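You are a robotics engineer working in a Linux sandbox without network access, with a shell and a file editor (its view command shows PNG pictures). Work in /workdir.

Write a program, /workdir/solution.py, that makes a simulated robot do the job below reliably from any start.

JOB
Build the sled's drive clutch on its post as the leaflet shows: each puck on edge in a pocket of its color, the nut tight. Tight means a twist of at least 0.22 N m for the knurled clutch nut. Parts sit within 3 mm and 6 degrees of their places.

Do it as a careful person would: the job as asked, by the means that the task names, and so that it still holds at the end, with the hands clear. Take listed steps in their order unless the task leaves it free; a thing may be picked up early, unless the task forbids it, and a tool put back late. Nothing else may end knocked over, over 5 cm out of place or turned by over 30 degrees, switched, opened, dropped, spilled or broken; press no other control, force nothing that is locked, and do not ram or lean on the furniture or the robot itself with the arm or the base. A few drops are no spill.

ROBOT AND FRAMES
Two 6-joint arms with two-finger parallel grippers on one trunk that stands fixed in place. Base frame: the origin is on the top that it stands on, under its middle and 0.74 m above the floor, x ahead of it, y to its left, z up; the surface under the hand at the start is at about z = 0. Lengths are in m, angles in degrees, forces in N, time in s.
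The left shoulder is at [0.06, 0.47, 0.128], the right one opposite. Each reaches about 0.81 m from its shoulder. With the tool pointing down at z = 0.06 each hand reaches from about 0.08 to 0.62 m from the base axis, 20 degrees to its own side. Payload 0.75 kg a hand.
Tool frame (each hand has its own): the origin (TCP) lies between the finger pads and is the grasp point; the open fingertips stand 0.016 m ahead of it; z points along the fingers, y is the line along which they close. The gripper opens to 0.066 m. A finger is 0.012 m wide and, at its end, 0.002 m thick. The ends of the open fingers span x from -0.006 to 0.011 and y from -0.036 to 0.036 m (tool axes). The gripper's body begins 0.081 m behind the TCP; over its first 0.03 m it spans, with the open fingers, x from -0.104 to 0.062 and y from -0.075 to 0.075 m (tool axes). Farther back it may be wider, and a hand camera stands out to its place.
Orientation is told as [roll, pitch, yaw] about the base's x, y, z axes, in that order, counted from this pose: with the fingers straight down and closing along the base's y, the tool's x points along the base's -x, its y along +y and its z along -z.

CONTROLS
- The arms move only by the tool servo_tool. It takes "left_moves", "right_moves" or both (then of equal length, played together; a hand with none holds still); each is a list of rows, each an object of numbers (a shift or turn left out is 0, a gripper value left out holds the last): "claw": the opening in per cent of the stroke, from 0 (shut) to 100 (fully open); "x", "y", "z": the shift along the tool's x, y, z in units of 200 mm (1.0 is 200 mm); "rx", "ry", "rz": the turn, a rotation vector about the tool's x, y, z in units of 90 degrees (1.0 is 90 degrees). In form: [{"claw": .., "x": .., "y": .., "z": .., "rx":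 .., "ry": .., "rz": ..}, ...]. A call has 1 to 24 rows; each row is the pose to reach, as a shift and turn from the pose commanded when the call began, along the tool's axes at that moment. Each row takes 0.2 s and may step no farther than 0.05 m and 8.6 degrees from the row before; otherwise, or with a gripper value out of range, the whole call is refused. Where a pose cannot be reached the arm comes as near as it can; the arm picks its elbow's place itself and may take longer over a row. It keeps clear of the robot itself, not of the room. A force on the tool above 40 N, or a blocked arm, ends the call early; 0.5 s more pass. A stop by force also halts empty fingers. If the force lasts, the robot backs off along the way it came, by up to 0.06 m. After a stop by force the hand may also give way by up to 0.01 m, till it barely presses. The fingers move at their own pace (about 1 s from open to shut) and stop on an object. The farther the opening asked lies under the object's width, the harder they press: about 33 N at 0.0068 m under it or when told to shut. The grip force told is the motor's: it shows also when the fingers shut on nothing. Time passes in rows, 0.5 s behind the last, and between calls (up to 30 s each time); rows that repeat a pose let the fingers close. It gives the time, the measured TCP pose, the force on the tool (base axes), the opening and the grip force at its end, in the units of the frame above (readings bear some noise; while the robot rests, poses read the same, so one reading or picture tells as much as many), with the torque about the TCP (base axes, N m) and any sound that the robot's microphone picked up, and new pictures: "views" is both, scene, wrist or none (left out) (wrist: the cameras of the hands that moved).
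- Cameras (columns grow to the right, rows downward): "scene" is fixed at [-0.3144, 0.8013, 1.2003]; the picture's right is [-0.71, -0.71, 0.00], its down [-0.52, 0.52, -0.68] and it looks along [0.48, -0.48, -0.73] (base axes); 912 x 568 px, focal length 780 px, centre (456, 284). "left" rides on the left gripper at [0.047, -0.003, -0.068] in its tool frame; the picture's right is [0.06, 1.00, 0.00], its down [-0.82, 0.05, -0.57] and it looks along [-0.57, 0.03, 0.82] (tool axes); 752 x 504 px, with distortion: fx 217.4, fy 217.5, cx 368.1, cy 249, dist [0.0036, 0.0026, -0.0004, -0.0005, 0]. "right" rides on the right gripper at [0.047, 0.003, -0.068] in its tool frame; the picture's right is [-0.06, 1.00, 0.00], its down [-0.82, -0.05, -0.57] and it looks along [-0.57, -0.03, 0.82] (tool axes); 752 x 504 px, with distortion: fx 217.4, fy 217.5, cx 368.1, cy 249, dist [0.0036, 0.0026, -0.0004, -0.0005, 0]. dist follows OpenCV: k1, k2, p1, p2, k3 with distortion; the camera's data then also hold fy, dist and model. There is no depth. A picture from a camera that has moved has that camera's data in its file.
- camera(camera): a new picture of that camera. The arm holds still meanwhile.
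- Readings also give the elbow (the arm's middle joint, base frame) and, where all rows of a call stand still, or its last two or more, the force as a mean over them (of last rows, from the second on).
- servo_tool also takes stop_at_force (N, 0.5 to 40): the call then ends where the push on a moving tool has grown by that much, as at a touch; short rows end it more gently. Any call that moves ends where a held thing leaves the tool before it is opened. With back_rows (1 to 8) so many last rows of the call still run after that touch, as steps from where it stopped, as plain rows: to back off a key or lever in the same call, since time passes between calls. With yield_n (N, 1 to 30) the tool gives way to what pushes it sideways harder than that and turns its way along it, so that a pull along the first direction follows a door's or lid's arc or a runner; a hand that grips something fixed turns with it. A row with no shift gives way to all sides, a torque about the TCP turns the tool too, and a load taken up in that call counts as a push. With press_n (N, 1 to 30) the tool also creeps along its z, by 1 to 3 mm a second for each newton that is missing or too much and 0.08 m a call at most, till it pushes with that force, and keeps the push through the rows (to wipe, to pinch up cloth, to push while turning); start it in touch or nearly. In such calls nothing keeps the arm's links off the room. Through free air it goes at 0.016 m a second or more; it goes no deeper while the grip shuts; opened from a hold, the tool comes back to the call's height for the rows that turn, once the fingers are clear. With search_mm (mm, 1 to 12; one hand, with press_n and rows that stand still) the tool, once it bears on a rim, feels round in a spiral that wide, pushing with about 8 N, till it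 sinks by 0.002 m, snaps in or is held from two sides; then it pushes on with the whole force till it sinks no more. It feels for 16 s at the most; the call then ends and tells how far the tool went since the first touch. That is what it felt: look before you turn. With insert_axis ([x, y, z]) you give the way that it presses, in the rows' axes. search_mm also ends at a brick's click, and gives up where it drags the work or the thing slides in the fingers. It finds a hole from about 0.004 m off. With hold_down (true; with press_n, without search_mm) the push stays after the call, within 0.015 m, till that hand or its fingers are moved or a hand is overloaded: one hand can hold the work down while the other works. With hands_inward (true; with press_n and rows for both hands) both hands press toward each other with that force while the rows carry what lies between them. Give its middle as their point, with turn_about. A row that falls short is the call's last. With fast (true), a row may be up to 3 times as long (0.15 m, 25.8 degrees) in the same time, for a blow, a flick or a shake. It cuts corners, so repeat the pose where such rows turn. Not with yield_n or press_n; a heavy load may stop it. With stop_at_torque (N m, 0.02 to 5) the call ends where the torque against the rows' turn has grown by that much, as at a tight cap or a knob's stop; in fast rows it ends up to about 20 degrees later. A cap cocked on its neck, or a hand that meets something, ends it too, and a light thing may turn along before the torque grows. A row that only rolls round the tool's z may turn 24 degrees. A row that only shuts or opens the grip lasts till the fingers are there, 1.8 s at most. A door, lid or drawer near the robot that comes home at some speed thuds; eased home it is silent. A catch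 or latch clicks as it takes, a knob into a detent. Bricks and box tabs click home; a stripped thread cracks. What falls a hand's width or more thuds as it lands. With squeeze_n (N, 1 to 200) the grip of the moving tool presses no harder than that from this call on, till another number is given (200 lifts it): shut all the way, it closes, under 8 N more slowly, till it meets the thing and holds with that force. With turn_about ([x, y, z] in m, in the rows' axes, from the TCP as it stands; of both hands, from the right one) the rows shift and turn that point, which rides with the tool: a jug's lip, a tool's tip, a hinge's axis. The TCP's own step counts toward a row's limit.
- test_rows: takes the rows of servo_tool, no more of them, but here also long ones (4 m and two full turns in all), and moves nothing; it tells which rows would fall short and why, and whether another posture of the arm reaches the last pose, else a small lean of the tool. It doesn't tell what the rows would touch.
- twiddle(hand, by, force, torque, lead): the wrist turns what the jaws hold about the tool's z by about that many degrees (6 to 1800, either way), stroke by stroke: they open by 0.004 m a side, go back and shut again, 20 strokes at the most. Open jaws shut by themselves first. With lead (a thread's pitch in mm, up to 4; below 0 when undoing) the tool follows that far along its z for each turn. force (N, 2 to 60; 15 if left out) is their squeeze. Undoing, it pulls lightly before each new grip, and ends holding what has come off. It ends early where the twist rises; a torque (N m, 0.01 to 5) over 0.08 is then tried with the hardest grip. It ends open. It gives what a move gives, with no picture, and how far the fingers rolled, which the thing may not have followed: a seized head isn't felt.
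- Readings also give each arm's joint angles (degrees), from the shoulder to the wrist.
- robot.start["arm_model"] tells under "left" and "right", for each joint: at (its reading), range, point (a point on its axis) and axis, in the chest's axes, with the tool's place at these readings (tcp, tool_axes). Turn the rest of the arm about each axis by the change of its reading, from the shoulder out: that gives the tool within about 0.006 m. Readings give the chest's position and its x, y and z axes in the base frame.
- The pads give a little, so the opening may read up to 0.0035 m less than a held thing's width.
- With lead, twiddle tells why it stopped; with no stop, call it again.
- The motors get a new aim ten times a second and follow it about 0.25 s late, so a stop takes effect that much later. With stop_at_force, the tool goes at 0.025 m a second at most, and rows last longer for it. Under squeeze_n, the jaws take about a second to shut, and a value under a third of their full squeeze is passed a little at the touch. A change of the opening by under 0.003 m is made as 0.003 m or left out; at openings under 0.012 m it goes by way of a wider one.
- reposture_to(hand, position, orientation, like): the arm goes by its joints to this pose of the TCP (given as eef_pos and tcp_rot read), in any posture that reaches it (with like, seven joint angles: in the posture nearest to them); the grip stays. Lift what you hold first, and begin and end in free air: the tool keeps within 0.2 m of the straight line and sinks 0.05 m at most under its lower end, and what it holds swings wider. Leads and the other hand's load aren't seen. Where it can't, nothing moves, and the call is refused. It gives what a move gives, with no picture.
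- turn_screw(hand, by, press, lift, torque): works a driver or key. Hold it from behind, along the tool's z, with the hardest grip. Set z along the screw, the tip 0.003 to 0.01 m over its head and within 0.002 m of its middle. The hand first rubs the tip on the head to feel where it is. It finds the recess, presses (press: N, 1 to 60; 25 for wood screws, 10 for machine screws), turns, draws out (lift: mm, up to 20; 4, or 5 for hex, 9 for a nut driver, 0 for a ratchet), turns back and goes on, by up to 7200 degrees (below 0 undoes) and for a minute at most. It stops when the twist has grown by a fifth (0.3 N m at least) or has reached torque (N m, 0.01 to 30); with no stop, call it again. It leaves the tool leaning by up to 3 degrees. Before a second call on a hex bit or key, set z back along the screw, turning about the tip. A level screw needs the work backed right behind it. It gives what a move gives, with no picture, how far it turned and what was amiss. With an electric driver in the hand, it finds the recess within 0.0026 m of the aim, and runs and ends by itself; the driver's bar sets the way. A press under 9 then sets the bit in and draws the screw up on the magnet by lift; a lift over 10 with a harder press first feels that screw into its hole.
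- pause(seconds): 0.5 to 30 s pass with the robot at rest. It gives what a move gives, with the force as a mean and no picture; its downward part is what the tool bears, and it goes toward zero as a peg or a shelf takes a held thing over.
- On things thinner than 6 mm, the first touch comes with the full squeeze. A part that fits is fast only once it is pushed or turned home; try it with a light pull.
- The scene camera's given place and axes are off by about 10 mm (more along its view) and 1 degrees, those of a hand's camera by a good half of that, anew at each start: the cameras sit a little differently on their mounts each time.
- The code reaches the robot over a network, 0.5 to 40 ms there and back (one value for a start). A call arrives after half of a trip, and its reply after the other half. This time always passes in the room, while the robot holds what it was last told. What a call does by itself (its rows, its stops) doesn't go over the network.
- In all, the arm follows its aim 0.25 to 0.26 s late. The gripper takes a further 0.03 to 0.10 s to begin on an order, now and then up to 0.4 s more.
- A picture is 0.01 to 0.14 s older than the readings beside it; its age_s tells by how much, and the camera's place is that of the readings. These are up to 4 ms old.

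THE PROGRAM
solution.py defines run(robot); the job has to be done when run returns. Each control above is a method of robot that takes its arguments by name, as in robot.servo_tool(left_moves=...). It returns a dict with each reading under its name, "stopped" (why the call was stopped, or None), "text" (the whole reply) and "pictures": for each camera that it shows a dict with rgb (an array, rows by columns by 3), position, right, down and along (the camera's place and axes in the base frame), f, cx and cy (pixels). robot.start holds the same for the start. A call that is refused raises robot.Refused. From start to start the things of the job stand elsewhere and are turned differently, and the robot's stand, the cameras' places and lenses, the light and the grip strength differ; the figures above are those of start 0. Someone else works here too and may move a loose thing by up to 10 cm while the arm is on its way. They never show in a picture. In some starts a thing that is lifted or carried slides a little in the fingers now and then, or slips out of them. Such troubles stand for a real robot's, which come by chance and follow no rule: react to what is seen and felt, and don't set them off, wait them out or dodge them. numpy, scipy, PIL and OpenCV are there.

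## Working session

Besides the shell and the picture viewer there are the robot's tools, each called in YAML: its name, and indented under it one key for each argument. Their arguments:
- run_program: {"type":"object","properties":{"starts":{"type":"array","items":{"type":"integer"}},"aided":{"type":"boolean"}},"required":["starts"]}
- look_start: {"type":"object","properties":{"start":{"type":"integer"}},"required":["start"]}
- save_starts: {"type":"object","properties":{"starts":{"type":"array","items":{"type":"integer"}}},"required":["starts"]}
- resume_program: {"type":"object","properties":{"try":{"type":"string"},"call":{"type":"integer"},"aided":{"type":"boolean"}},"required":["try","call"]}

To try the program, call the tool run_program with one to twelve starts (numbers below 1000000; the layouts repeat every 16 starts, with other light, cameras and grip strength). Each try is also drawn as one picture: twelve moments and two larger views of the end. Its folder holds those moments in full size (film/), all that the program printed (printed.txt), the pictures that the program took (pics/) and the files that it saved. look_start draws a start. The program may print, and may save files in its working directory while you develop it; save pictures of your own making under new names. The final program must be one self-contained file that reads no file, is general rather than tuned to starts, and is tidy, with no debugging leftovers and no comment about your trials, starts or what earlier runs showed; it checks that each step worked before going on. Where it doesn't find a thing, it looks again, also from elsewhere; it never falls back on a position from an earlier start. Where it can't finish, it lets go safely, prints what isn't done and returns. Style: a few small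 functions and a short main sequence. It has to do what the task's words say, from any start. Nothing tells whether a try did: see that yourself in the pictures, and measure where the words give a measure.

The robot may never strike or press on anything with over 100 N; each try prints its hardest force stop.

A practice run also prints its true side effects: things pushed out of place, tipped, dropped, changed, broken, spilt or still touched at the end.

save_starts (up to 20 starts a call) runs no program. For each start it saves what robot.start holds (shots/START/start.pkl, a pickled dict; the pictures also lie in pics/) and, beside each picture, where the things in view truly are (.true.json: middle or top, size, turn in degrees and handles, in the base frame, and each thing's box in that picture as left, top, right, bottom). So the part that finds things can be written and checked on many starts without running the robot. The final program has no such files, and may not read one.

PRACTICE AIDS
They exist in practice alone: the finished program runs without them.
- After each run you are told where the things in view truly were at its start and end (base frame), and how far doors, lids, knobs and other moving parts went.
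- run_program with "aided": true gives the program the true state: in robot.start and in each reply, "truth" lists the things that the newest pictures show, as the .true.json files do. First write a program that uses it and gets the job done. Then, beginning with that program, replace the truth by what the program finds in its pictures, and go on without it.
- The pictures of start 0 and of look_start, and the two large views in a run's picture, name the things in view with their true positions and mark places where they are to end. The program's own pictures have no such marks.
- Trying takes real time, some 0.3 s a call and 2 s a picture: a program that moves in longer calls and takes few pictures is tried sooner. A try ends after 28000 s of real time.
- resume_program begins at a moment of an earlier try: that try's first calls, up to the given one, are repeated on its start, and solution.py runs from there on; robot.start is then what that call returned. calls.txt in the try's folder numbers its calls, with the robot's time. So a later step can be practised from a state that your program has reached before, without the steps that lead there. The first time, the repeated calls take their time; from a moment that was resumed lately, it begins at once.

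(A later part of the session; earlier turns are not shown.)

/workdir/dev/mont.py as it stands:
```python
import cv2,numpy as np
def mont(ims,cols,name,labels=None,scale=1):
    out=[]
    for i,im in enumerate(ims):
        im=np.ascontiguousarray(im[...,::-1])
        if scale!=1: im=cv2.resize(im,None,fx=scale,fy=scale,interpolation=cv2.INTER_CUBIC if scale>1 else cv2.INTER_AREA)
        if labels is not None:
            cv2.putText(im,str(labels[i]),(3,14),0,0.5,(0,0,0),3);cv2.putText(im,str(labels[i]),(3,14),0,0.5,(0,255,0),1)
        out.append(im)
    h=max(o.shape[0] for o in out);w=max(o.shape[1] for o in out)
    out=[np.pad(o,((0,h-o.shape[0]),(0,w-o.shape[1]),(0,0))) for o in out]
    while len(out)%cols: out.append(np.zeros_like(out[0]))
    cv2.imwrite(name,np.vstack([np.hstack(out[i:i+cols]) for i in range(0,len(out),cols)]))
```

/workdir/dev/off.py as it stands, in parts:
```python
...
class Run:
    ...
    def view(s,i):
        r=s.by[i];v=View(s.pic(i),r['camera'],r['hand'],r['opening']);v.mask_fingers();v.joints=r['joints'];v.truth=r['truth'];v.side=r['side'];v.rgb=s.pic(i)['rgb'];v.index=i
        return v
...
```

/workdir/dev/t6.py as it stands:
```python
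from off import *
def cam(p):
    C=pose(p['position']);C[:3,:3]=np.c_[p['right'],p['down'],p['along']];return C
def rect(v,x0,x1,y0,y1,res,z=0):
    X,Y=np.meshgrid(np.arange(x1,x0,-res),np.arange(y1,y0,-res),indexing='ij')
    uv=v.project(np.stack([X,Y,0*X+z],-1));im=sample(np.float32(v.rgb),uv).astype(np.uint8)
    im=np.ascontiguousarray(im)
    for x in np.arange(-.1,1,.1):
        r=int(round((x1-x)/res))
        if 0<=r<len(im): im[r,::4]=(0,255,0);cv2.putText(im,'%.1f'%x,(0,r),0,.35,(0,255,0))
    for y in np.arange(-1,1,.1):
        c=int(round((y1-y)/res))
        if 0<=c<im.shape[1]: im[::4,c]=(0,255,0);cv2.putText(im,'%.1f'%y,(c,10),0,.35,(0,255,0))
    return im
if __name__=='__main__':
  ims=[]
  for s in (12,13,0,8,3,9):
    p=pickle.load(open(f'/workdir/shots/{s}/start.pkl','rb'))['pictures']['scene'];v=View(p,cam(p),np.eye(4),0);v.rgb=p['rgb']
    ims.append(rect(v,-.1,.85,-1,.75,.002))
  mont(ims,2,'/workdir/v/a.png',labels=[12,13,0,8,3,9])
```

run_program:
  starts: [0,1,3,4,6,7,8,9,11,12,13,14]
  aided: true

```text
start 0: the program ran to its end; ended at 46 s after 27 calls; force stops 0; side effects: none; picture: runs/011_start0/film.png
truly, at the start (base frame, m): bronze bushing middle [0.447, 0.049, 0.011], turned -55.0 degrees; white thrust washer middle [0.515, 0.045, 0.016], turned -90.0 degrees; sliding sheave middle [0.239, 0.357, 0.026], turned 67.0 degrees; black spring seat middle [0.515, -0.03, 0.016], turned -90.0 degrees; black spring seat middle [0.515, -0.105, 0.016], turned -90.0 degrees; yellow clutch spring middle [0.482, 0.141, 0.012], turned -32.0 degrees; red clutch puck middle [0.305, 0.045, 0.019], turned -180.0 degrees; blue clutch puck middle [0.305, -0.051, 0.019], turned -180.0 degrees; red clutch puck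 middle [0.305, -0.003, 0.019], turned -180.0 degrees; blue clutch puck middle [0.305, -0.147, 0.019], turned -180.0 degrees; red clutch puck middle [0.305, -0.099, 0.019], turned -180.0 degrees; blue clutch puck middle [0.305, -0.195, 0.019], turned -180.0 degrees; stepped steel collar middle [0.477, -0.285, 0.009], turned 59.0 degrees; clutch cover middle [0.521, 0.541, 0.008], turned 95.0 degrees; steel clutch washer middle [0.515, -0.175, 0.016], turned -90.0 degrees; knurled clutch nut middle [0.194, -0.069, 0.008], turned -102.0 degrees
truly, at the end (base frame, m): bronze bushing middle [0.447, 0.049, 0.011], turned -55.0 degrees; white thrust washer middle [0.515, 0.045, 0.016], turned -90.0 degrees; sliding sheave middle [0.239, 0.357, 0.026], turned 67.0 degrees; black spring seat middle [0.515, -0.03, 0.016], turned -90.0 degrees; black spring seat middle [0.515, -0.105, 0.016], turned -90.0 degrees; yellow clutch spring middle [0.482, 0.141, 0.012], turned -32.0 degrees; red clutch puck middle [0.305, 0.045, 0.019], turned -180.0 degrees; blue clutch puck middle [0.305, -0.051, 0.019], turned -180.0 degrees; red clutch puck middle [0.305, -0.003, 0.019], turned -180.0 degrees; blue clutch puck middle [0.305, -0.147, 0.019], turned -180.0 degrees; red clutch puck middle [0.305, -0.099, 0.019], turned -180.0 degrees; blue clutch puck middle [0.305, -0.195, 0.019], turned -180.0 degrees; stepped steel collar middle [0.477, -0.285, 0.009], turned 59.0 degrees; clutch cover middle [0.521, 0.541, 0.008], turned 95.0 degrees; steel clutch washer middle [0.515, -0.175, 0.016], turned -90.0 degrees; knurled clutch nut middle [0.194, -0.069, 0.008], turned -102.0 degrees
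mount [-0.02  2.34  1.96] [ 0.06  0.06 -0.85]
mount [ 4.98  0.58 -3.28] [ 0.03  0.11 -0.01]
cpu 1 calls 27

start 1: the program ran to its end; ended at 42 s after 27 calls; force stops 0; side effects: none; picture: runs/011_start1/film.png
truly, at the start (base frame, m): bronze bushing middle [0.141, 0.101, 0.011], turned -106.0 degrees; white thrust washer middle [0.465, -0.055, 0.016], turned -90.0 degrees; sliding sheave middle [0.205, 0.331, 0.026], turned 66.0 degrees; black spring seat middle [0.465, -0.13, 0.016], turned -90.0 degrees; black spring seat middle [0.463, -0.206, 0.016], turned -93.0 degrees; yellow clutch spring middle [0.378, 0.195, 0.012], turned 58.0 degrees; red clutch puck middle [0.255, -0.055, 0.019], turned -180.0 degrees; blue clutch puck middle [0.255, -0.151, 0.019], turned -180.0 degrees; red clutch puck middle [0.255, -0.103, 0.019], turned -180.0 degrees; blue clutch puck middle [0.255, -0.247, 0.019], turned -180.0 degrees; red clutch puck middle [0.255, -0.199, 0.019], turned -180.0 degrees; blue clutch puck middle [0.255, -0.295, 0.019], turned -180.0 degrees; stepped steel collar middle [0.159, -0.233, 0.009], turned 9.0 degrees; clutch cover middle [0.553, 0.423, 0.008], turned 63.0 degrees; steel clutch washer middle [0.466, -0.28, 0.016], turned -90.0 degrees; knurled clutch nut middle [0.326, -0.017, 0.008], turned 42.0 degrees
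truly, at the end (base frame, m): bronze bushing middle [0.141, 0.101, 0.011], turned -106.0 degrees; white thrust washer middle [0.465, -0.055, 0.016], turned -90.0 degrees; sliding sheave middle [0.205, 0.331, 0.026], turned 66.0 degrees; black spring seat middle [0.465, -0.13, 0.016], turned -90.0 degrees; black spring seat middle [0.463, -0.206, 0.016], turned -93.0 degrees; yellow clutch spring middle [0.378, 0.195, 0.012], turned 58.0 degrees; red clutch puck middle [0.255, -0.055, 0.019], turned -180.0 degrees; blue clutch puck middle [0.255, -0.151, 0.019], turned -180.0 degrees; red clutch puck middle [0.255, -0.103, 0.019], turned -180.0 degrees; blue clutch puck middle [0.255, -0.247, 0.019], turned -180.0 degrees; red clutch puck middle [0.255, -0.199, 0.019], turned -180.0 degrees; blue clutch puck middle [0.255, -0.295, 0.019], turned -180.0 degrees; stepped steel collar middle [0.159, -0.233, 0.009], turned 9.0 degrees; clutch cover middle [0.553, 0.423, 0.008], turned 63.0 degrees; steel clutch washer middle [0.466, -0.28, 0.016], turned -90.0 degrees; knurled clutch nut middle [0.326, -0.017, 0.008], turned 42.0 degrees
mount [-0.79  5.11  5.04] [-0.11 -0.02 -0.17]
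mount [-0.78 -0.07 -5.56] [0.01 0.28 0.07]
cpu 1 calls 27

start 3: the program ran to its end; ended at 45 s after 27 calls; force stops 0; side effects: none; picture: runs/011_start3/film.png
truly, at the start (base frame, m): bronze bushing middle [0.242, 0.234, 0.011], turned 4.0 degrees; white thrust washer middle [0.515, 0.045, 0.016], turned -90.0 degrees; sliding sheave middle [0.286, 0.399, 0.026], turned -128.0 degrees; black spring seat middle [0.515, -0.03, 0.016], turned -90.0 degrees; black spring seat middle [0.515, -0.105, 0.016], turned -90.0 degrees; yellow clutch spring middle [0.477, 0.192, 0.012], turned 85.0 degrees; red clutch puck middle [0.305, 0.045, 0.019], turned -180.0 degrees; blue clutch puck middle [0.305, -0.051, 0.019], turned -180.0 degrees; red clutch puck middle [0.305, -0.003, 0.019], turned -180.0 degrees; blue clutch puck middle [0.305, -0.147, 0.019], turned -180.0 degrees; red clutch puck middle [0.305, -0.099, 0.019], turned -180.0 degrees; blue clutch puck middle [0.305, -0.195, 0.019], turned -180.0 degrees; stepped steel collar middle [0.456, -0.275, 0.009], turned 68.0 degrees; clutch cover middle [0.602, 0.528, 0.008], turned 118.0 degrees; steel clutch washer middle [0.515, -0.175, 0.016], turned -90.0 degrees; knurled clutch nut middle [0.294, -0.286, 0.008], turned 61.0 degrees
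truly, at the end (base frame, m): bronze bushing middle [0.242, 0.234, 0.011], turned 4.0 degrees; white thrust washer middle [0.515, 0.045, 0.016], turned -90.0 degrees; sliding sheave middle [0.286, 0.399, 0.026], turned -128.0 degrees; black spring seat middle [0.515, -0.03, 0.016], turned -90.0 degrees; black spring seat middle [0.515, -0.105, 0.016], turned -90.0 degrees; yellow clutch spring middle [0.477, 0.192, 0.012], turned 85.0 degrees; red clutch puck middle [0.305, 0.045, 0.019], turned -180.0 degrees; blue clutch puck middle [0.305, -0.051, 0.019], turned -180.0 degrees; red clutch puck middle [0.305, -0.003, 0.019], turned -180.0 degrees; blue clutch puck middle [0.305, -0.147, 0.019], turned -180.0 degrees; red clutch puck middle [0.305, -0.099, 0.019], turned -180.0 degrees; blue clutch puck middle [0.305, -0.195, 0.019], turned -180.0 degrees; stepped steel collar middle [0.456, -0.275, 0.009], turned 68.0 degrees; clutch cover middle [0.602, 0.528, 0.008], turned 118.0 degrees; steel clutch washer middle [0.515, -0.175, 0.016], turned -90.0 degrees; knurled clutch nut middle [0.294, -0.286, 0.008], turned 61.0 degrees
mount [-2.43  3.82 -6.55] [0.29 0.07 0.49]
mount [-0.13 -0.17  4.47] [-0.04  0.25  0.14]
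cpu 1 calls 27

start 4: the program ran to its end; ended at 46 s after 27 calls; force stops 0; side effects: none; picture: runs/011_start4/film.png
truly, at the start (base frame, m): bronze bushing middle [0.219, 0.249, 0.011], turned -119.0 degrees; white thrust washer middle [0.465, -0.005, 0.016], turned -90.0 degrees; sliding sheave middle [0.337, 0.415, 0.026], turned -9.0 degrees; black spring seat middle [0.462, -0.077, 0.016], turned -88.0 degrees; black spring seat middle [0.46, -0.147, 0.016], turned -89.0 degrees; yellow clutch spring middle [0.414, 0.232, 0.012], turned -19.0 degrees; red clutch puck middle [0.255, -0.005, 0.019], turned -180.0 degrees; blue clutch puck middle [0.255, -0.101, 0.019], turned -180.0 degrees; red clutch puck middle [0.255, -0.053, 0.019], turned -180.0 degrees; blue clutch puck middle [0.255, -0.197, 0.019], turned -180.0 degrees; red clutch puck middle [0.255, -0.149, 0.019], turned -180.0 degrees; blue clutch puck middle [0.255, -0.245, 0.019], turned -180.0 degrees; stepped steel collar middle [0.121, 0.074, 0.009], turned -50.0 degrees; clutch cover middle [0.565, 0.482, 0.008], turned 68.0 degrees; steel clutch washer middle [0.465, -0.225, 0.016], turned -90.0 degrees; knurled clutch nut middle [0.147, -0.278, 0.008], turned 64.0 degrees
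truly, at the end (base frame, m): bronze bushing middle [0.219, 0.249, 0.011], turned -119.0 degrees; white thrust washer middle [0.465, -0.005, 0.016], turned -90.0 degrees; sliding sheave middle [0.337, 0.415, 0.026], turned -9.0 degrees; black spring seat middle [0.462, -0.077, 0.016], turned -88.0 degrees; black spring seat middle [0.46, -0.147, 0.016], turned -89.0 degrees; yellow clutch spring middle [0.414, 0.232, 0.012], turned -19.0 degrees; red clutch puck middle [0.255, -0.005, 0.019], turned -180.0 degrees; blue clutch puck middle [0.255, -0.101, 0.019], turned -180.0 degrees; red clutch puck middle [0.255, -0.053, 0.019], turned -180.0 degrees; blue clutch puck middle [0.255, -0.197, 0.019], turned -180.0 degrees; red clutch puck middle [0.255, -0.149, 0.019], turned -180.0 degrees; blue clutch puck middle [0.255, -0.245, 0.019], turned -180.0 degrees; stepped steel collar middle [0.121, 0.074, 0.009], turned -50.0 degrees; clutch cover middle [0.565, 0.482, 0.008], turned 68.0 degrees; steel clutch washer middle [0.465, -0.225, 0.016], turned -90.0 degrees; knurled clutch nut middle [0.147, -0.278, 0.008], turned 64.0 degrees
mount [-3.97  5.6  11.93] [0.51 0.02 0.56]
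mount [-2.54  3.34 -4.34] [ 0.18  0.24 -0.81]
cpu 1 calls 27

start 6: the program ran to its end; ended at 45 s after 27 calls; force stops 0; side effects: none; picture: runs/011_start6/film.png
truly, at the start (base frame, m): bronze bushing middle [0.332, 0.082, 0.011], turned -25.0 degrees; white thrust washer middle [0.415, 0.045, 0.016], turned -90.0 degrees; sliding sheave middle [0.236, 0.598, 0.026], turned -6.0 degrees; black spring seat middle [0.416, -0.023, 0.016], turned -97.0 degrees; black spring seat middle [0.415, -0.105, 0.016], turned -90.0 degrees; yellow clutch spring middle [0.28, 0.33, 0.012], turned -175.0 degrees; red clutch puck middle [0.205, 0.045, 0.019], turned -180.0 degrees; blue clutch puck middle [0.205, -0.051, 0.019], turned -180.0 degrees; red clutch puck middle [0.205, -0.003, 0.019], turned -180.0 degrees; blue clutch puck middle [0.205, -0.147, 0.019], turned -180.0 degrees; red clutch puck middle [0.205, -0.099, 0.019], turned -180.0 degrees; blue clutch puck middle [0.205, -0.195, 0.019], turned -180.0 degrees; stepped steel collar middle [0.371, 0.222, 0.009], turned 70.0 degrees; clutch cover middle [0.465, 0.565, 0.008], turned 36.0 degrees; steel clutch washer middle [0.415, -0.175, 0.016], turned -90.0 degrees; knurled clutch nut middle [0.282, -0.235, 0.008], turned -51.0 degrees
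truly, at the end (base frame, m): bronze bushing middle [0.332, 0.082, 0.011], turned -25.0 degrees; white thrust washer middle [0.415, 0.045, 0.016], turned -90.0 degrees; sliding sheave middle [0.236, 0.598, 0.026], turned -6.0 degrees; black spring seat middle [0.416, -0.023, 0.016], turned -97.0 degrees; black spring seat middle [0.415, -0.105, 0.016], turned -90.0 degrees; yellow clutch spring middle [0.28, 0.33, 0.012], turned -175.0 degrees; red clutch puck middle [0.205, 0.045, 0.019], turned -180.0 degrees; blue clutch puck middle [0.205, -0.051, 0.019], turned -180.0 degrees; red clutch puck middle [0.205, -0.003, 0.019], turned -180.0 degrees; blue clutch puck middle [0.205, -0.147, 0.019], turned -180.0 degrees; red clutch puck middle [0.205, -0.099, 0.019], turned -180.0 degrees; blue clutch puck middle [0.205, -0.195, 0.019], turned -180.0 degrees; stepped steel collar middle [0.371, 0.222, 0.009], turned 70.0 degrees; clutch cover middle [0.465, 0.565, 0.008], turned 36.0 degrees; steel clutch washer middle [0.415, -0.175, 0.016], turned -90.0 degrees; knurled clutch nut middle [0.282, -0.235, 0.008], turned -51.0 degrees
mount [ 2.64 -3.45  2.09] [ 0.28  0.19 -0.36]
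mount [-5.85  5.98  8.87] [0.52 0.29 0.75]
cpu 1 calls 27

start 7: the program ran to its end; ended at 46 s after 27 calls; force stops 0; side effects: none; picture: runs/011_start7/film.png
truly, at the start (base frame, m): bronze bushing middle [0.318, 0.037, 0.011], turned -83.0 degrees; white thrust washer middle [0.465, 0.095, 0.016], turned -90.0 degrees; sliding sheave middle [0.243, 0.555, 0.026], turned -27.0 degrees; black spring seat middle [0.465, 0.02, 0.016], turned -90.0 degrees; black spring seat middle [0.468, -0.056, 0.016], turned -86.0 degrees; yellow clutch spring middle [0.236, 0.4, 0.012], turned -103.0 degrees; red clutch puck middle [0.255, 0.095, 0.019], turned -180.0 degrees; blue clutch puck middle [0.255, -0.001, 0.019], turned -180.0 degrees; red clutch puck middle [0.255, 0.047, 0.019], turned -180.0 degrees; blue clutch puck middle [0.255, -0.097, 0.019], turned -180.0 degrees; red clutch puck middle [0.255, -0.049, 0.019], turned -180.0 degrees; blue clutch puck middle [0.255, -0.145, 0.019], turned -180.0 degrees; stepped steel collar middle [0.264, -0.236, 0.009], turned 175.0 degrees; clutch cover middle [0.451, 0.571, 0.008], turned -84.0 degrees; steel clutch washer middle [0.465, -0.125, 0.016], turned -90.0 degrees; knurled clutch nut middle [0.33, -0.038, 0.008], turned -118.0 degrees
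truly, at the end (base frame, m): bronze bushing middle [0.318, 0.037, 0.011], turned -83.0 degrees; white thrust washer middle [0.465, 0.095, 0.016], turned -90.0 degrees; sliding sheave middle [0.243, 0.555, 0.026], turned -27.0 degrees; black spring seat middle [0.465, 0.02, 0.016], turned -90.0 degrees; black spring seat middle [0.468, -0.056, 0.016], turned -86.0 degrees; yellow clutch spring middle [0.236, 0.4, 0.012], turned -103.0 degrees; red clutch puck middle [0.255, 0.095, 0.019], turned -180.0 degrees; blue clutch puck middle [0.255, -0.001, 0.019], turned -180.0 degrees; red clutch puck middle [0.255, 0.047, 0.019], turned -180.0 degrees; blue clutch puck middle [0.255, -0.097, 0.019], turned -180.0 degrees; red clutch puck middle [0.255, -0.049, 0.019], turned -180.0 degrees; blue clutch puck middle [0.255, -0.145, 0.019], turned -180.0 degrees; stepped steel collar middle [0.264, -0.236, 0.009], turned 175.0 degrees; clutch cover middle [0.451, 0.571, 0.008], turned -84.0 degrees; steel clutch washer middle [0.465, -0.125, 0.016], turned -90.0 degrees; knurled clutch nut middle [0.33, -0.038, 0.008], turned -118.0 degrees
mount [ -0.58  -1.23 -13.75] [-0.06 -0.2  -0.04]
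mount [  0.29   1.98 -17.09] [0.33 0.11 0.5 ]
cpu 1 calls 27

start 8: the program ran to its end; ended at 46 s after 27 calls; force stops 0; side effects: none; picture: runs/011_start8/film.png
truly, at the start (base frame, m): bronze bushing middle [0.201, 0.129, 0.011], turned 5.0 degrees; white thrust washer middle [0.514, 0.055, 0.016], turned -86.0 degrees; sliding sheave middle [0.356, 0.458, 0.026], turned 4.0 degrees; black spring seat middle [0.515, -0.03, 0.016], turned -90.0 degrees; black spring seat middle [0.515, -0.105, 0.016], turned -90.0 degrees; yellow clutch spring middle [0.24, 0.247, 0.012], turned -73.0 degrees; red clutch puck middle [0.305, 0.045, 0.019], turned -180.0 degrees; blue clutch puck middle [0.305, -0.051, 0.019], turned -180.0 degrees; red clutch puck middle [0.305, -0.003, 0.019], turned -180.0 degrees; blue clutch puck middle [0.305, -0.147, 0.019], turned -180.0 degrees; red clutch puck middle [0.305, -0.099, 0.019], turned -180.0 degrees; blue clutch puck middle [0.305, -0.195, 0.019], turned -180.0 degrees; stepped steel collar middle [0.42, 0.037, 0.009], turned -2.0 degrees; clutch cover middle [0.536, 0.567, 0.008], turned 97.0 degrees; steel clutch washer middle [0.515, -0.175, 0.016], turned -90.0 degrees; knurled clutch nut middle [0.137, 0.07, 0.008], turned -105.0 degrees
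truly, at the end (base frame, m): bronze bushing middle [0.201, 0.129, 0.011], turned 5.0 degrees; white thrust washer middle [0.514, 0.055, 0.016], turned -86.0 degrees; sliding sheave middle [0.356, 0.458, 0.026], turned 4.0 degrees; black spring seat middle [0.515, -0.03, 0.016], turned -90.0 degrees; black spring seat middle [0.515, -0.105, 0.016], turned -90.0 degrees; yellow clutch spring middle [0.24, 0.247, 0.012], turned -73.0 degrees; red clutch puck middle [0.305, 0.045, 0.019], turned -180.0 degrees; blue clutch puck middle [0.305, -0.051, 0.019], turned -180.0 degrees; red clutch puck middle [0.305, -0.003, 0.019], turned -180.0 degrees; blue clutch puck middle [0.305, -0.147, 0.019], turned -180.0 degrees; red clutch puck middle [0.305, -0.099, 0.019], turned -180.0 degrees; blue clutch puck middle [0.305, -0.195, 0.019], turned -180.0 degrees; stepped steel collar middle [0.42, 0.037, 0.009], turned -2.0 degrees; clutch cover middle [0.536, 0.567, 0.008], turned 97.0 degrees; steel clutch washer middle [0.515, -0.175, 0.016], turned -90.0 degrees; knurled clutch nut middle [0.137, 0.07, 0.008], turned -105.0 degrees
mount [-4.54  5.26 -2.38] [ 0.37 -0.04  0.28]
mount [-3.42 -0.25 -6.14] [-0.11  0.14  0.35]
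cpu 1 calls 27

start 9: the program ran to its end; ended at 41 s after 27 calls; force stops 0; side effects: none; picture: runs/011_start9/film.png
truly, at the start (base frame, m): bronze bushing middle [0.151, 0.024, 0.011], turned 161.0 degrees; white thrust washer middle [0.415, -0.055, 0.016], turned -90.0 degrees; sliding sheave middle [0.096, 0.246, 0.026], turned -4.0 degrees; black spring seat middle [0.416, -0.123, 0.016], turned -89.0 degrees; black spring seat middle [0.415, -0.205, 0.016], turned -90.0 degrees; yellow clutch spring middle [0.143, 0.113, 0.012], turned 101.0 degrees; red clutch puck middle [0.205, -0.055, 0.019], turned -180.0 degrees; blue clutch puck middle [0.205, -0.151, 0.019], turned -180.0 degrees; red clutch puck middle [0.205, -0.103, 0.019], turned -180.0 degrees; blue clutch puck middle [0.205, -0.247, 0.019], turned -180.0 degrees; red clutch puck middle [0.205, -0.199, 0.019], turned -180.0 degrees; blue clutch puck middle [0.205, -0.295, 0.019], turned -180.0 degrees; stepped steel collar middle [0.505, -0.194, 0.009], turned -74.0 degrees; clutch cover middle [0.346, 0.467, 0.008], turned 169.0 degrees; steel clutch washer middle [0.415, -0.275, 0.016], turned -90.0 degrees; knurled clutch nut middle [0.276, -0.361, 0.008], turned 104.0 degrees
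truly, at the end (base frame, m): bronze bushing middle [0.151, 0.024, 0.011], turned 161.0 degrees; white thrust washer middle [0.415, -0.055, 0.016], turned -90.0 degrees; sliding sheave middle [0.096, 0.246, 0.026], turned -4.0 degrees; black spring seat middle [0.416, -0.123, 0.016], turned -89.0 degrees; black spring seat middle [0.415, -0.205, 0.016], turned -90.0 degrees; yellow clutch spring middle [0.143, 0.113, 0.012], turned 101.0 degrees; red clutch puck middle [0.205, -0.055, 0.019], turned -180.0 degrees; blue clutch puck middle [0.205, -0.151, 0.019], turned -180.0 degrees; red clutch puck middle [0.205, -0.103, 0.019], turned -180.0 degrees; blue clutch puck middle [0.205, -0.247, 0.019], turned -180.0 degrees; red clutch puck middle [0.205, -0.199, 0.019], turned -180.0 degrees; blue clutch puck middle [0.205, -0.295, 0.019], turned -180.0 degrees; stepped steel collar middle [0.505, -0.194, 0.009], turned -74.0 degrees; clutch cover middle [0.346, 0.467, 0.008], turned 169.0 degrees; steel clutch washer middle [0.415, -0.275, 0.016], turned -90.0 degrees; knurled clutch nut middle [0.276, -0.361, 0.008], turned 104.0 degrees
mount [ -3.67   8.2  -15.37] [ 0.27 -0.16 -0.16]
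mount [  3.17   3.64 -11.44] [0.24 0.14 0.14]
cpu 1 calls 27

start 11: the program ran to its end; ended at 45 s after 27 calls; force stops 0; side effects: none; picture: runs/011_start11/film.png
truly, at the start (base frame, m): bronze bushing middle [0.314, 0.055, 0.011], turned 85.0 degrees; white thrust washer middle [0.415, -0.005, 0.016], turned -90.0 degrees; sliding sheave middle [0.198, 0.291, 0.026], turned 1.0 degrees; black spring seat middle [0.419, -0.071, 0.016], turned -87.0 degrees; black spring seat middle [0.415, -0.155, 0.016], turned -90.0 degrees; yellow clutch spring middle [0.392, 0.163, 0.012], turned -136.0 degrees; red clutch puck middle [0.205, -0.005, 0.019], turned -180.0 degrees; blue clutch puck middle [0.205, -0.101, 0.019], turned -180.0 degrees; red clutch puck middle [0.205, -0.053, 0.019], turned -180.0 degrees; blue clutch puck middle [0.205, -0.197, 0.019], turned -180.0 degrees; red clutch puck middle [0.205, -0.149, 0.019], turned -180.0 degrees; blue clutch puck middle [0.205, -0.245, 0.019], turned -180.0 degrees; stepped steel collar middle [0.132, 0.052, 0.009], turned -121.0 degrees; clutch cover middle [0.373, 0.503, 0.008], turned 116.0 degrees; steel clutch washer middle [0.415, -0.225, 0.016], turned -90.0 degrees; knurled clutch nut middle [0.317, -0.25, 0.008], turned 126.0 degrees
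truly, at the end (base frame, m): bronze bushing middle [0.314, 0.055, 0.011], turned 85.0 degrees; white thrust washer middle [0.415, -0.005, 0.016], turned -90.0 degrees; sliding sheave middle [0.198, 0.291, 0.026], turned 1.0 degrees; black spring seat middle [0.419, -0.071, 0.016], turned -87.0 degrees; black spring seat middle [0.415, -0.155, 0.016], turned -90.0 degrees; yellow clutch spring middle [0.392, 0.163, 0.012], turned -136.0 degrees; red clutch puck middle [0.205, -0.005, 0.019], turned -180.0 degrees; blue clutch puck middle [0.205, -0.101, 0.019], turned -180.0 degrees; red clutch puck middle [0.205, -0.053, 0.019], turned -180.0 degrees; blue clutch puck middle [0.205, -0.197, 0.019], turned -180.0 degrees; red clutch puck middle [0.205, -0.149, 0.019], turned -180.0 degrees; blue clutch puck middle [0.205, -0.245, 0.019], turned -180.0 degrees; stepped steel collar middle [0.132, 0.052, 0.009], turned -121.0 degrees; clutch cover middle [0.373, 0.503, 0.008], turned 116.0 degrees; steel clutch washer middle [0.415, -0.225, 0.016], turned -90.0 degrees; knurled clutch nut middle [0.317, -0.25, 0.008], turned 126.0 degrees
mount [-1.86  0.84  4.74] [ 0.27 -0.06  0.19]
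mount [ -1.96  -3.54 -16.39] [0.22 0.03 0.13]
cpu 1 calls 27

start 12: the program ran to its end; ended at 45 s after 27 calls; force stops 0; side effects: none; picture: runs/011_start12/film.png
truly, at the start (base frame, m): bronze bushing middle [0.398, 0.18, 0.011], turned 49.0 degrees; white thrust washer middle [0.515, -0.055, 0.016], turned -90.0 degrees; sliding sheave middle [0.243, 0.301, 0.026], turned -69.0 degrees; black spring seat middle [0.515, -0.13, 0.016], turned -90.0 degrees; black spring seat middle [0.515, -0.205, 0.016], turned -90.0 degrees; yellow clutch spring middle [0.5, 0.143, 0.012], turned -11.0 degrees; red clutch puck middle [0.305, -0.055, 0.019], turned -180.0 degrees; blue clutch puck middle [0.305, -0.151, 0.019], turned -180.0 degrees; red clutch puck middle [0.305, -0.103, 0.019], turned -180.0 degrees; blue clutch puck middle [0.305, -0.247, 0.019], turned -180.0 degrees; red clutch puck middle [0.305, -0.199, 0.019], turned -180.0 degrees; blue clutch puck middle [0.305, -0.295, 0.019], turned -180.0 degrees; stepped steel collar middle [0.678, -0.33, 0.009], turned -5.0 degrees; clutch cover middle [0.584, 0.466, 0.008], turned -146.0 degrees; steel clutch washer middle [0.515, -0.275, 0.016], turned -90.0 degrees; knurled clutch nut middle [0.445, -0.035, 0.008], turned -87.0 degrees
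truly, at the end (base frame, m): bronze bushing middle [0.398, 0.18, 0.011], turned 49.0 degrees; white thrust washer middle [0.515, -0.055, 0.016], turned -90.0 degrees; sliding sheave middle [0.243, 0.301, 0.026], turned -69.0 degrees; black spring seat middle [0.515, -0.13, 0.016], turned -90.0 degrees; black spring seat middle [0.515, -0.205, 0.016], turned -90.0 degrees; yellow clutch spring middle [0.5, 0.143, 0.012], turned -11.0 degrees; red clutch puck middle [0.305, -0.055, 0.019], turned -180.0 degrees; blue clutch puck middle [0.305, -0.151, 0.019], turned -180.0 degrees; red clutch puck middle [0.305, -0.103, 0.019], turned -180.0 degrees; blue clutch puck middle [0.305, -0.247, 0.019], turned -180.0 degrees; red clutch puck middle [0.305, -0.199, 0.019], turned -180.0 degrees; blue clutch puck middle [0.305, -0.295, 0.019], turned -180.0 degrees; stepped steel collar middle [0.678, -0.33, 0.009], turned -5.0 degrees; clutch cover middle [0.584, 0.466, 0.008], turned -146.0 degrees; steel clutch washer middle [0.515, -0.275, 0.016], turned -90.0 degrees; knurled clutch nut middle [0.445, -0.035, 0.008], turned -87.0 degrees
mount [-3.67  4.73  7.8 ] [ 0.48  0.15 -0.12]
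mount [ -0.47  -1.1  -10.7 ] [-0.19  0.19  0.21]
cpu 1 calls 27

start 13: the program ran to its end; ended at 42 s after 27 calls; force stops 0; side effects: none; picture: runs/011_start13/film.png
truly, at the start (base frame, m): bronze bushing middle [0.126, 0.075, 0.011], turned -78.0 degrees; white thrust washer middle [0.464, -0.104, 0.016], turned -92.0 degrees; sliding sheave middle [0.133, 0.273, 0.026], turned 66.0 degrees; black spring seat middle [0.465, -0.18, 0.016], turned -90.0 degrees; black spring seat middle [0.465, -0.255, 0.016], turned -90.0 degrees; yellow clutch spring middle [0.404, -0.018, 0.012], turned 116.0 degrees; red clutch puck middle [0.255, -0.105, 0.019], turned -180.0 degrees; blue clutch puck middle [0.255, -0.201, 0.019], turned -180.0 degrees; red clutch puck middle [0.255, -0.153, 0.019], turned -180.0 degrees; blue clutch puck middle [0.255, -0.297, 0.019], turned -180.0 degrees; red clutch puck middle [0.255, -0.249, 0.019], turned -180.0 degrees; blue clutch puck middle [0.255, -0.345, 0.019], turned -180.0 degrees; stepped steel collar middle [0.326, -0.418, 0.009], turned -18.0 degrees; clutch cover middle [0.434, 0.327, 0.008], turned -15.0 degrees; steel clutch washer middle [0.465, -0.325, 0.016], turned -90.0 degrees; knurled clutch nut middle [0.383, -0.219, 0.008], turned -126.0 degrees
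truly, at the end (base frame, m): bronze bushing middle [0.126, 0.075, 0.011], turned -78.0 degrees; white thrust washer middle [0.464, -0.104, 0.016], turned -92.0 degrees; sliding sheave middle [0.133, 0.273, 0.026], turned 66.0 degrees; black spring seat middle [0.465, -0.18, 0.016], turned -90.0 degrees; black spring seat middle [0.465, -0.255, 0.016], turned -90.0 degrees; yellow clutch spring middle [0.404, -0.018, 0.012], turned 116.0 degrees; red clutch puck middle [0.255, -0.105, 0.019], turned -180.0 degrees; blue clutch puck middle [0.255, -0.201, 0.019], turned -180.0 degrees; red clutch puck middle [0.255, -0.153, 0.019], turned -180.0 degrees; blue clutch puck middle [0.255, -0.297, 0.019], turned -180.0 degrees; red clutch puck middle [0.255, -0.249, 0.019], turned -180.0 degrees; blue clutch puck middle [0.255, -0.345, 0.019], turned -180.0 degrees; stepped steel collar middle [0.326, -0.418, 0.009], turned -18.0 degrees; clutch cover middle [0.434, 0.327, 0.008], turned -15.0 degrees; steel clutch washer middle [0.465, -0.325, 0.016], turned -90.0 degrees; knurled clutch nut middle [0.383, -0.219, 0.008], turned -126.0 degrees
mount [1.19 0.26 7.92] [ 0.24 -0.    0.11]
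mount [  1.9   -0.33 -12.58] [0.24 0.08 0.38]
cpu 1 calls 27

start 14: the program ran to its end; ended at 43 s after 27 calls; force stops 0; side effects: none; picture: runs/011_start14/film.png
truly, at the start (base frame, m): bronze bushing middle [0.201, 0.181, 0.011], turned -133.0 degrees; white thrust washer middle [0.514, 0.053, 0.016], turned -88.0 degrees; sliding sheave middle [0.29, 0.498, 0.026], turned 34.0 degrees; black spring seat middle [0.51, -0.028, 0.016], turned -93.0 degrees; black spring seat middle [0.515, -0.105, 0.016], turned -90.0 degrees; yellow clutch spring middle [0.37, 0.287, 0.012], turned -159.0 degrees; red clutch puck middle [0.305, 0.045, 0.019], turned -180.0 degrees; blue clutch puck middle [0.305, -0.051, 0.019], turned -180.0 degrees; red clutch puck middle [0.305, -0.003, 0.019], turned -180.0 degrees; blue clutch puck middle [0.305, -0.147, 0.019], turned -180.0 degrees; red clutch puck middle [0.305, -0.099, 0.019], turned -180.0 degrees; blue clutch puck middle [0.305, -0.195, 0.019], turned -180.0 degrees; stepped steel collar middle [0.487, 0.284, 0.009], turned 116.0 degrees; clutch cover middle [0.532, 0.471, 0.008], turned -176.0 degrees; steel clutch washer middle [0.515, -0.175, 0.016], turned -90.0 degrees; knurled clutch nut middle [0.276, 0.111, 0.008], turned -95.0 degrees
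truly, at the end (base frame, m): bronze bushing middle [0.201, 0.181, 0.011], turned -133.0 degrees; white thrust washer middle [0.514, 0.053, 0.016], turned -88.0 degrees; sliding sheave middle [0.29, 0.498, 0.026], turned 34.0 degrees; black spring seat middle [0.51, -0.028, 0.016], turned -93.0 degrees; black spring seat middle [0.515, -0.105, 0.016], turned -90.0 degrees; yellow clutch spring middle [0.37, 0.287, 0.012], turned -159.0 degrees; red clutch puck middle [0.305, 0.045, 0.019], turned -180.0 degrees; blue clutch puck middle [0.305, -0.051, 0.019], turned -180.0 degrees; red clutch puck middle [0.305, -0.003, 0.019], turned -180.0 degrees; blue clutch puck middle [0.305, -0.147, 0.019], turned -180.0 degrees; red clutch puck middle [0.305, -0.099, 0.019], turned -180.0 degrees; blue clutch puck middle [0.305, -0.195, 0.019], turned -180.0 degrees; stepped steel collar middle [0.487, 0.284, 0.009], turned 116.0 degrees; clutch cover middle [0.532, 0.471, 0.008], turned -176.0 degrees; steel clutch washer middle [0.515, -0.175, 0.016], turned -90.0 degrees; knurled clutch nut middle [0.276, 0.111, 0.008], turned -95.0 degrees
mount [-3.01  1.41  7.04] [ 0.18 -0.28  0.41]
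mount [  0.01   8.19 -10.96] [0.28 0.16 0.44]
cpu 1 calls 27
```

```bash
cd /workdir/dev; cat > t7.py <<'E'
from off import *
from t6 import rect
import sys
ims=[]
for s in sys.argv[1:]:
  r=Run(f'/workdir/runs/011_start{s}')
  for i in range(1,11):
    v=r.view(i);v.rgb=(v.rgb*(v.clear[...,None])).astype(np.uint8);ims.append(rect(v,0,.8,-.7,.8,.003))
mont(ims,4,'/workdir/v/a.png')
E
python3 t7.py 12 9
```

```text
(no output)
```

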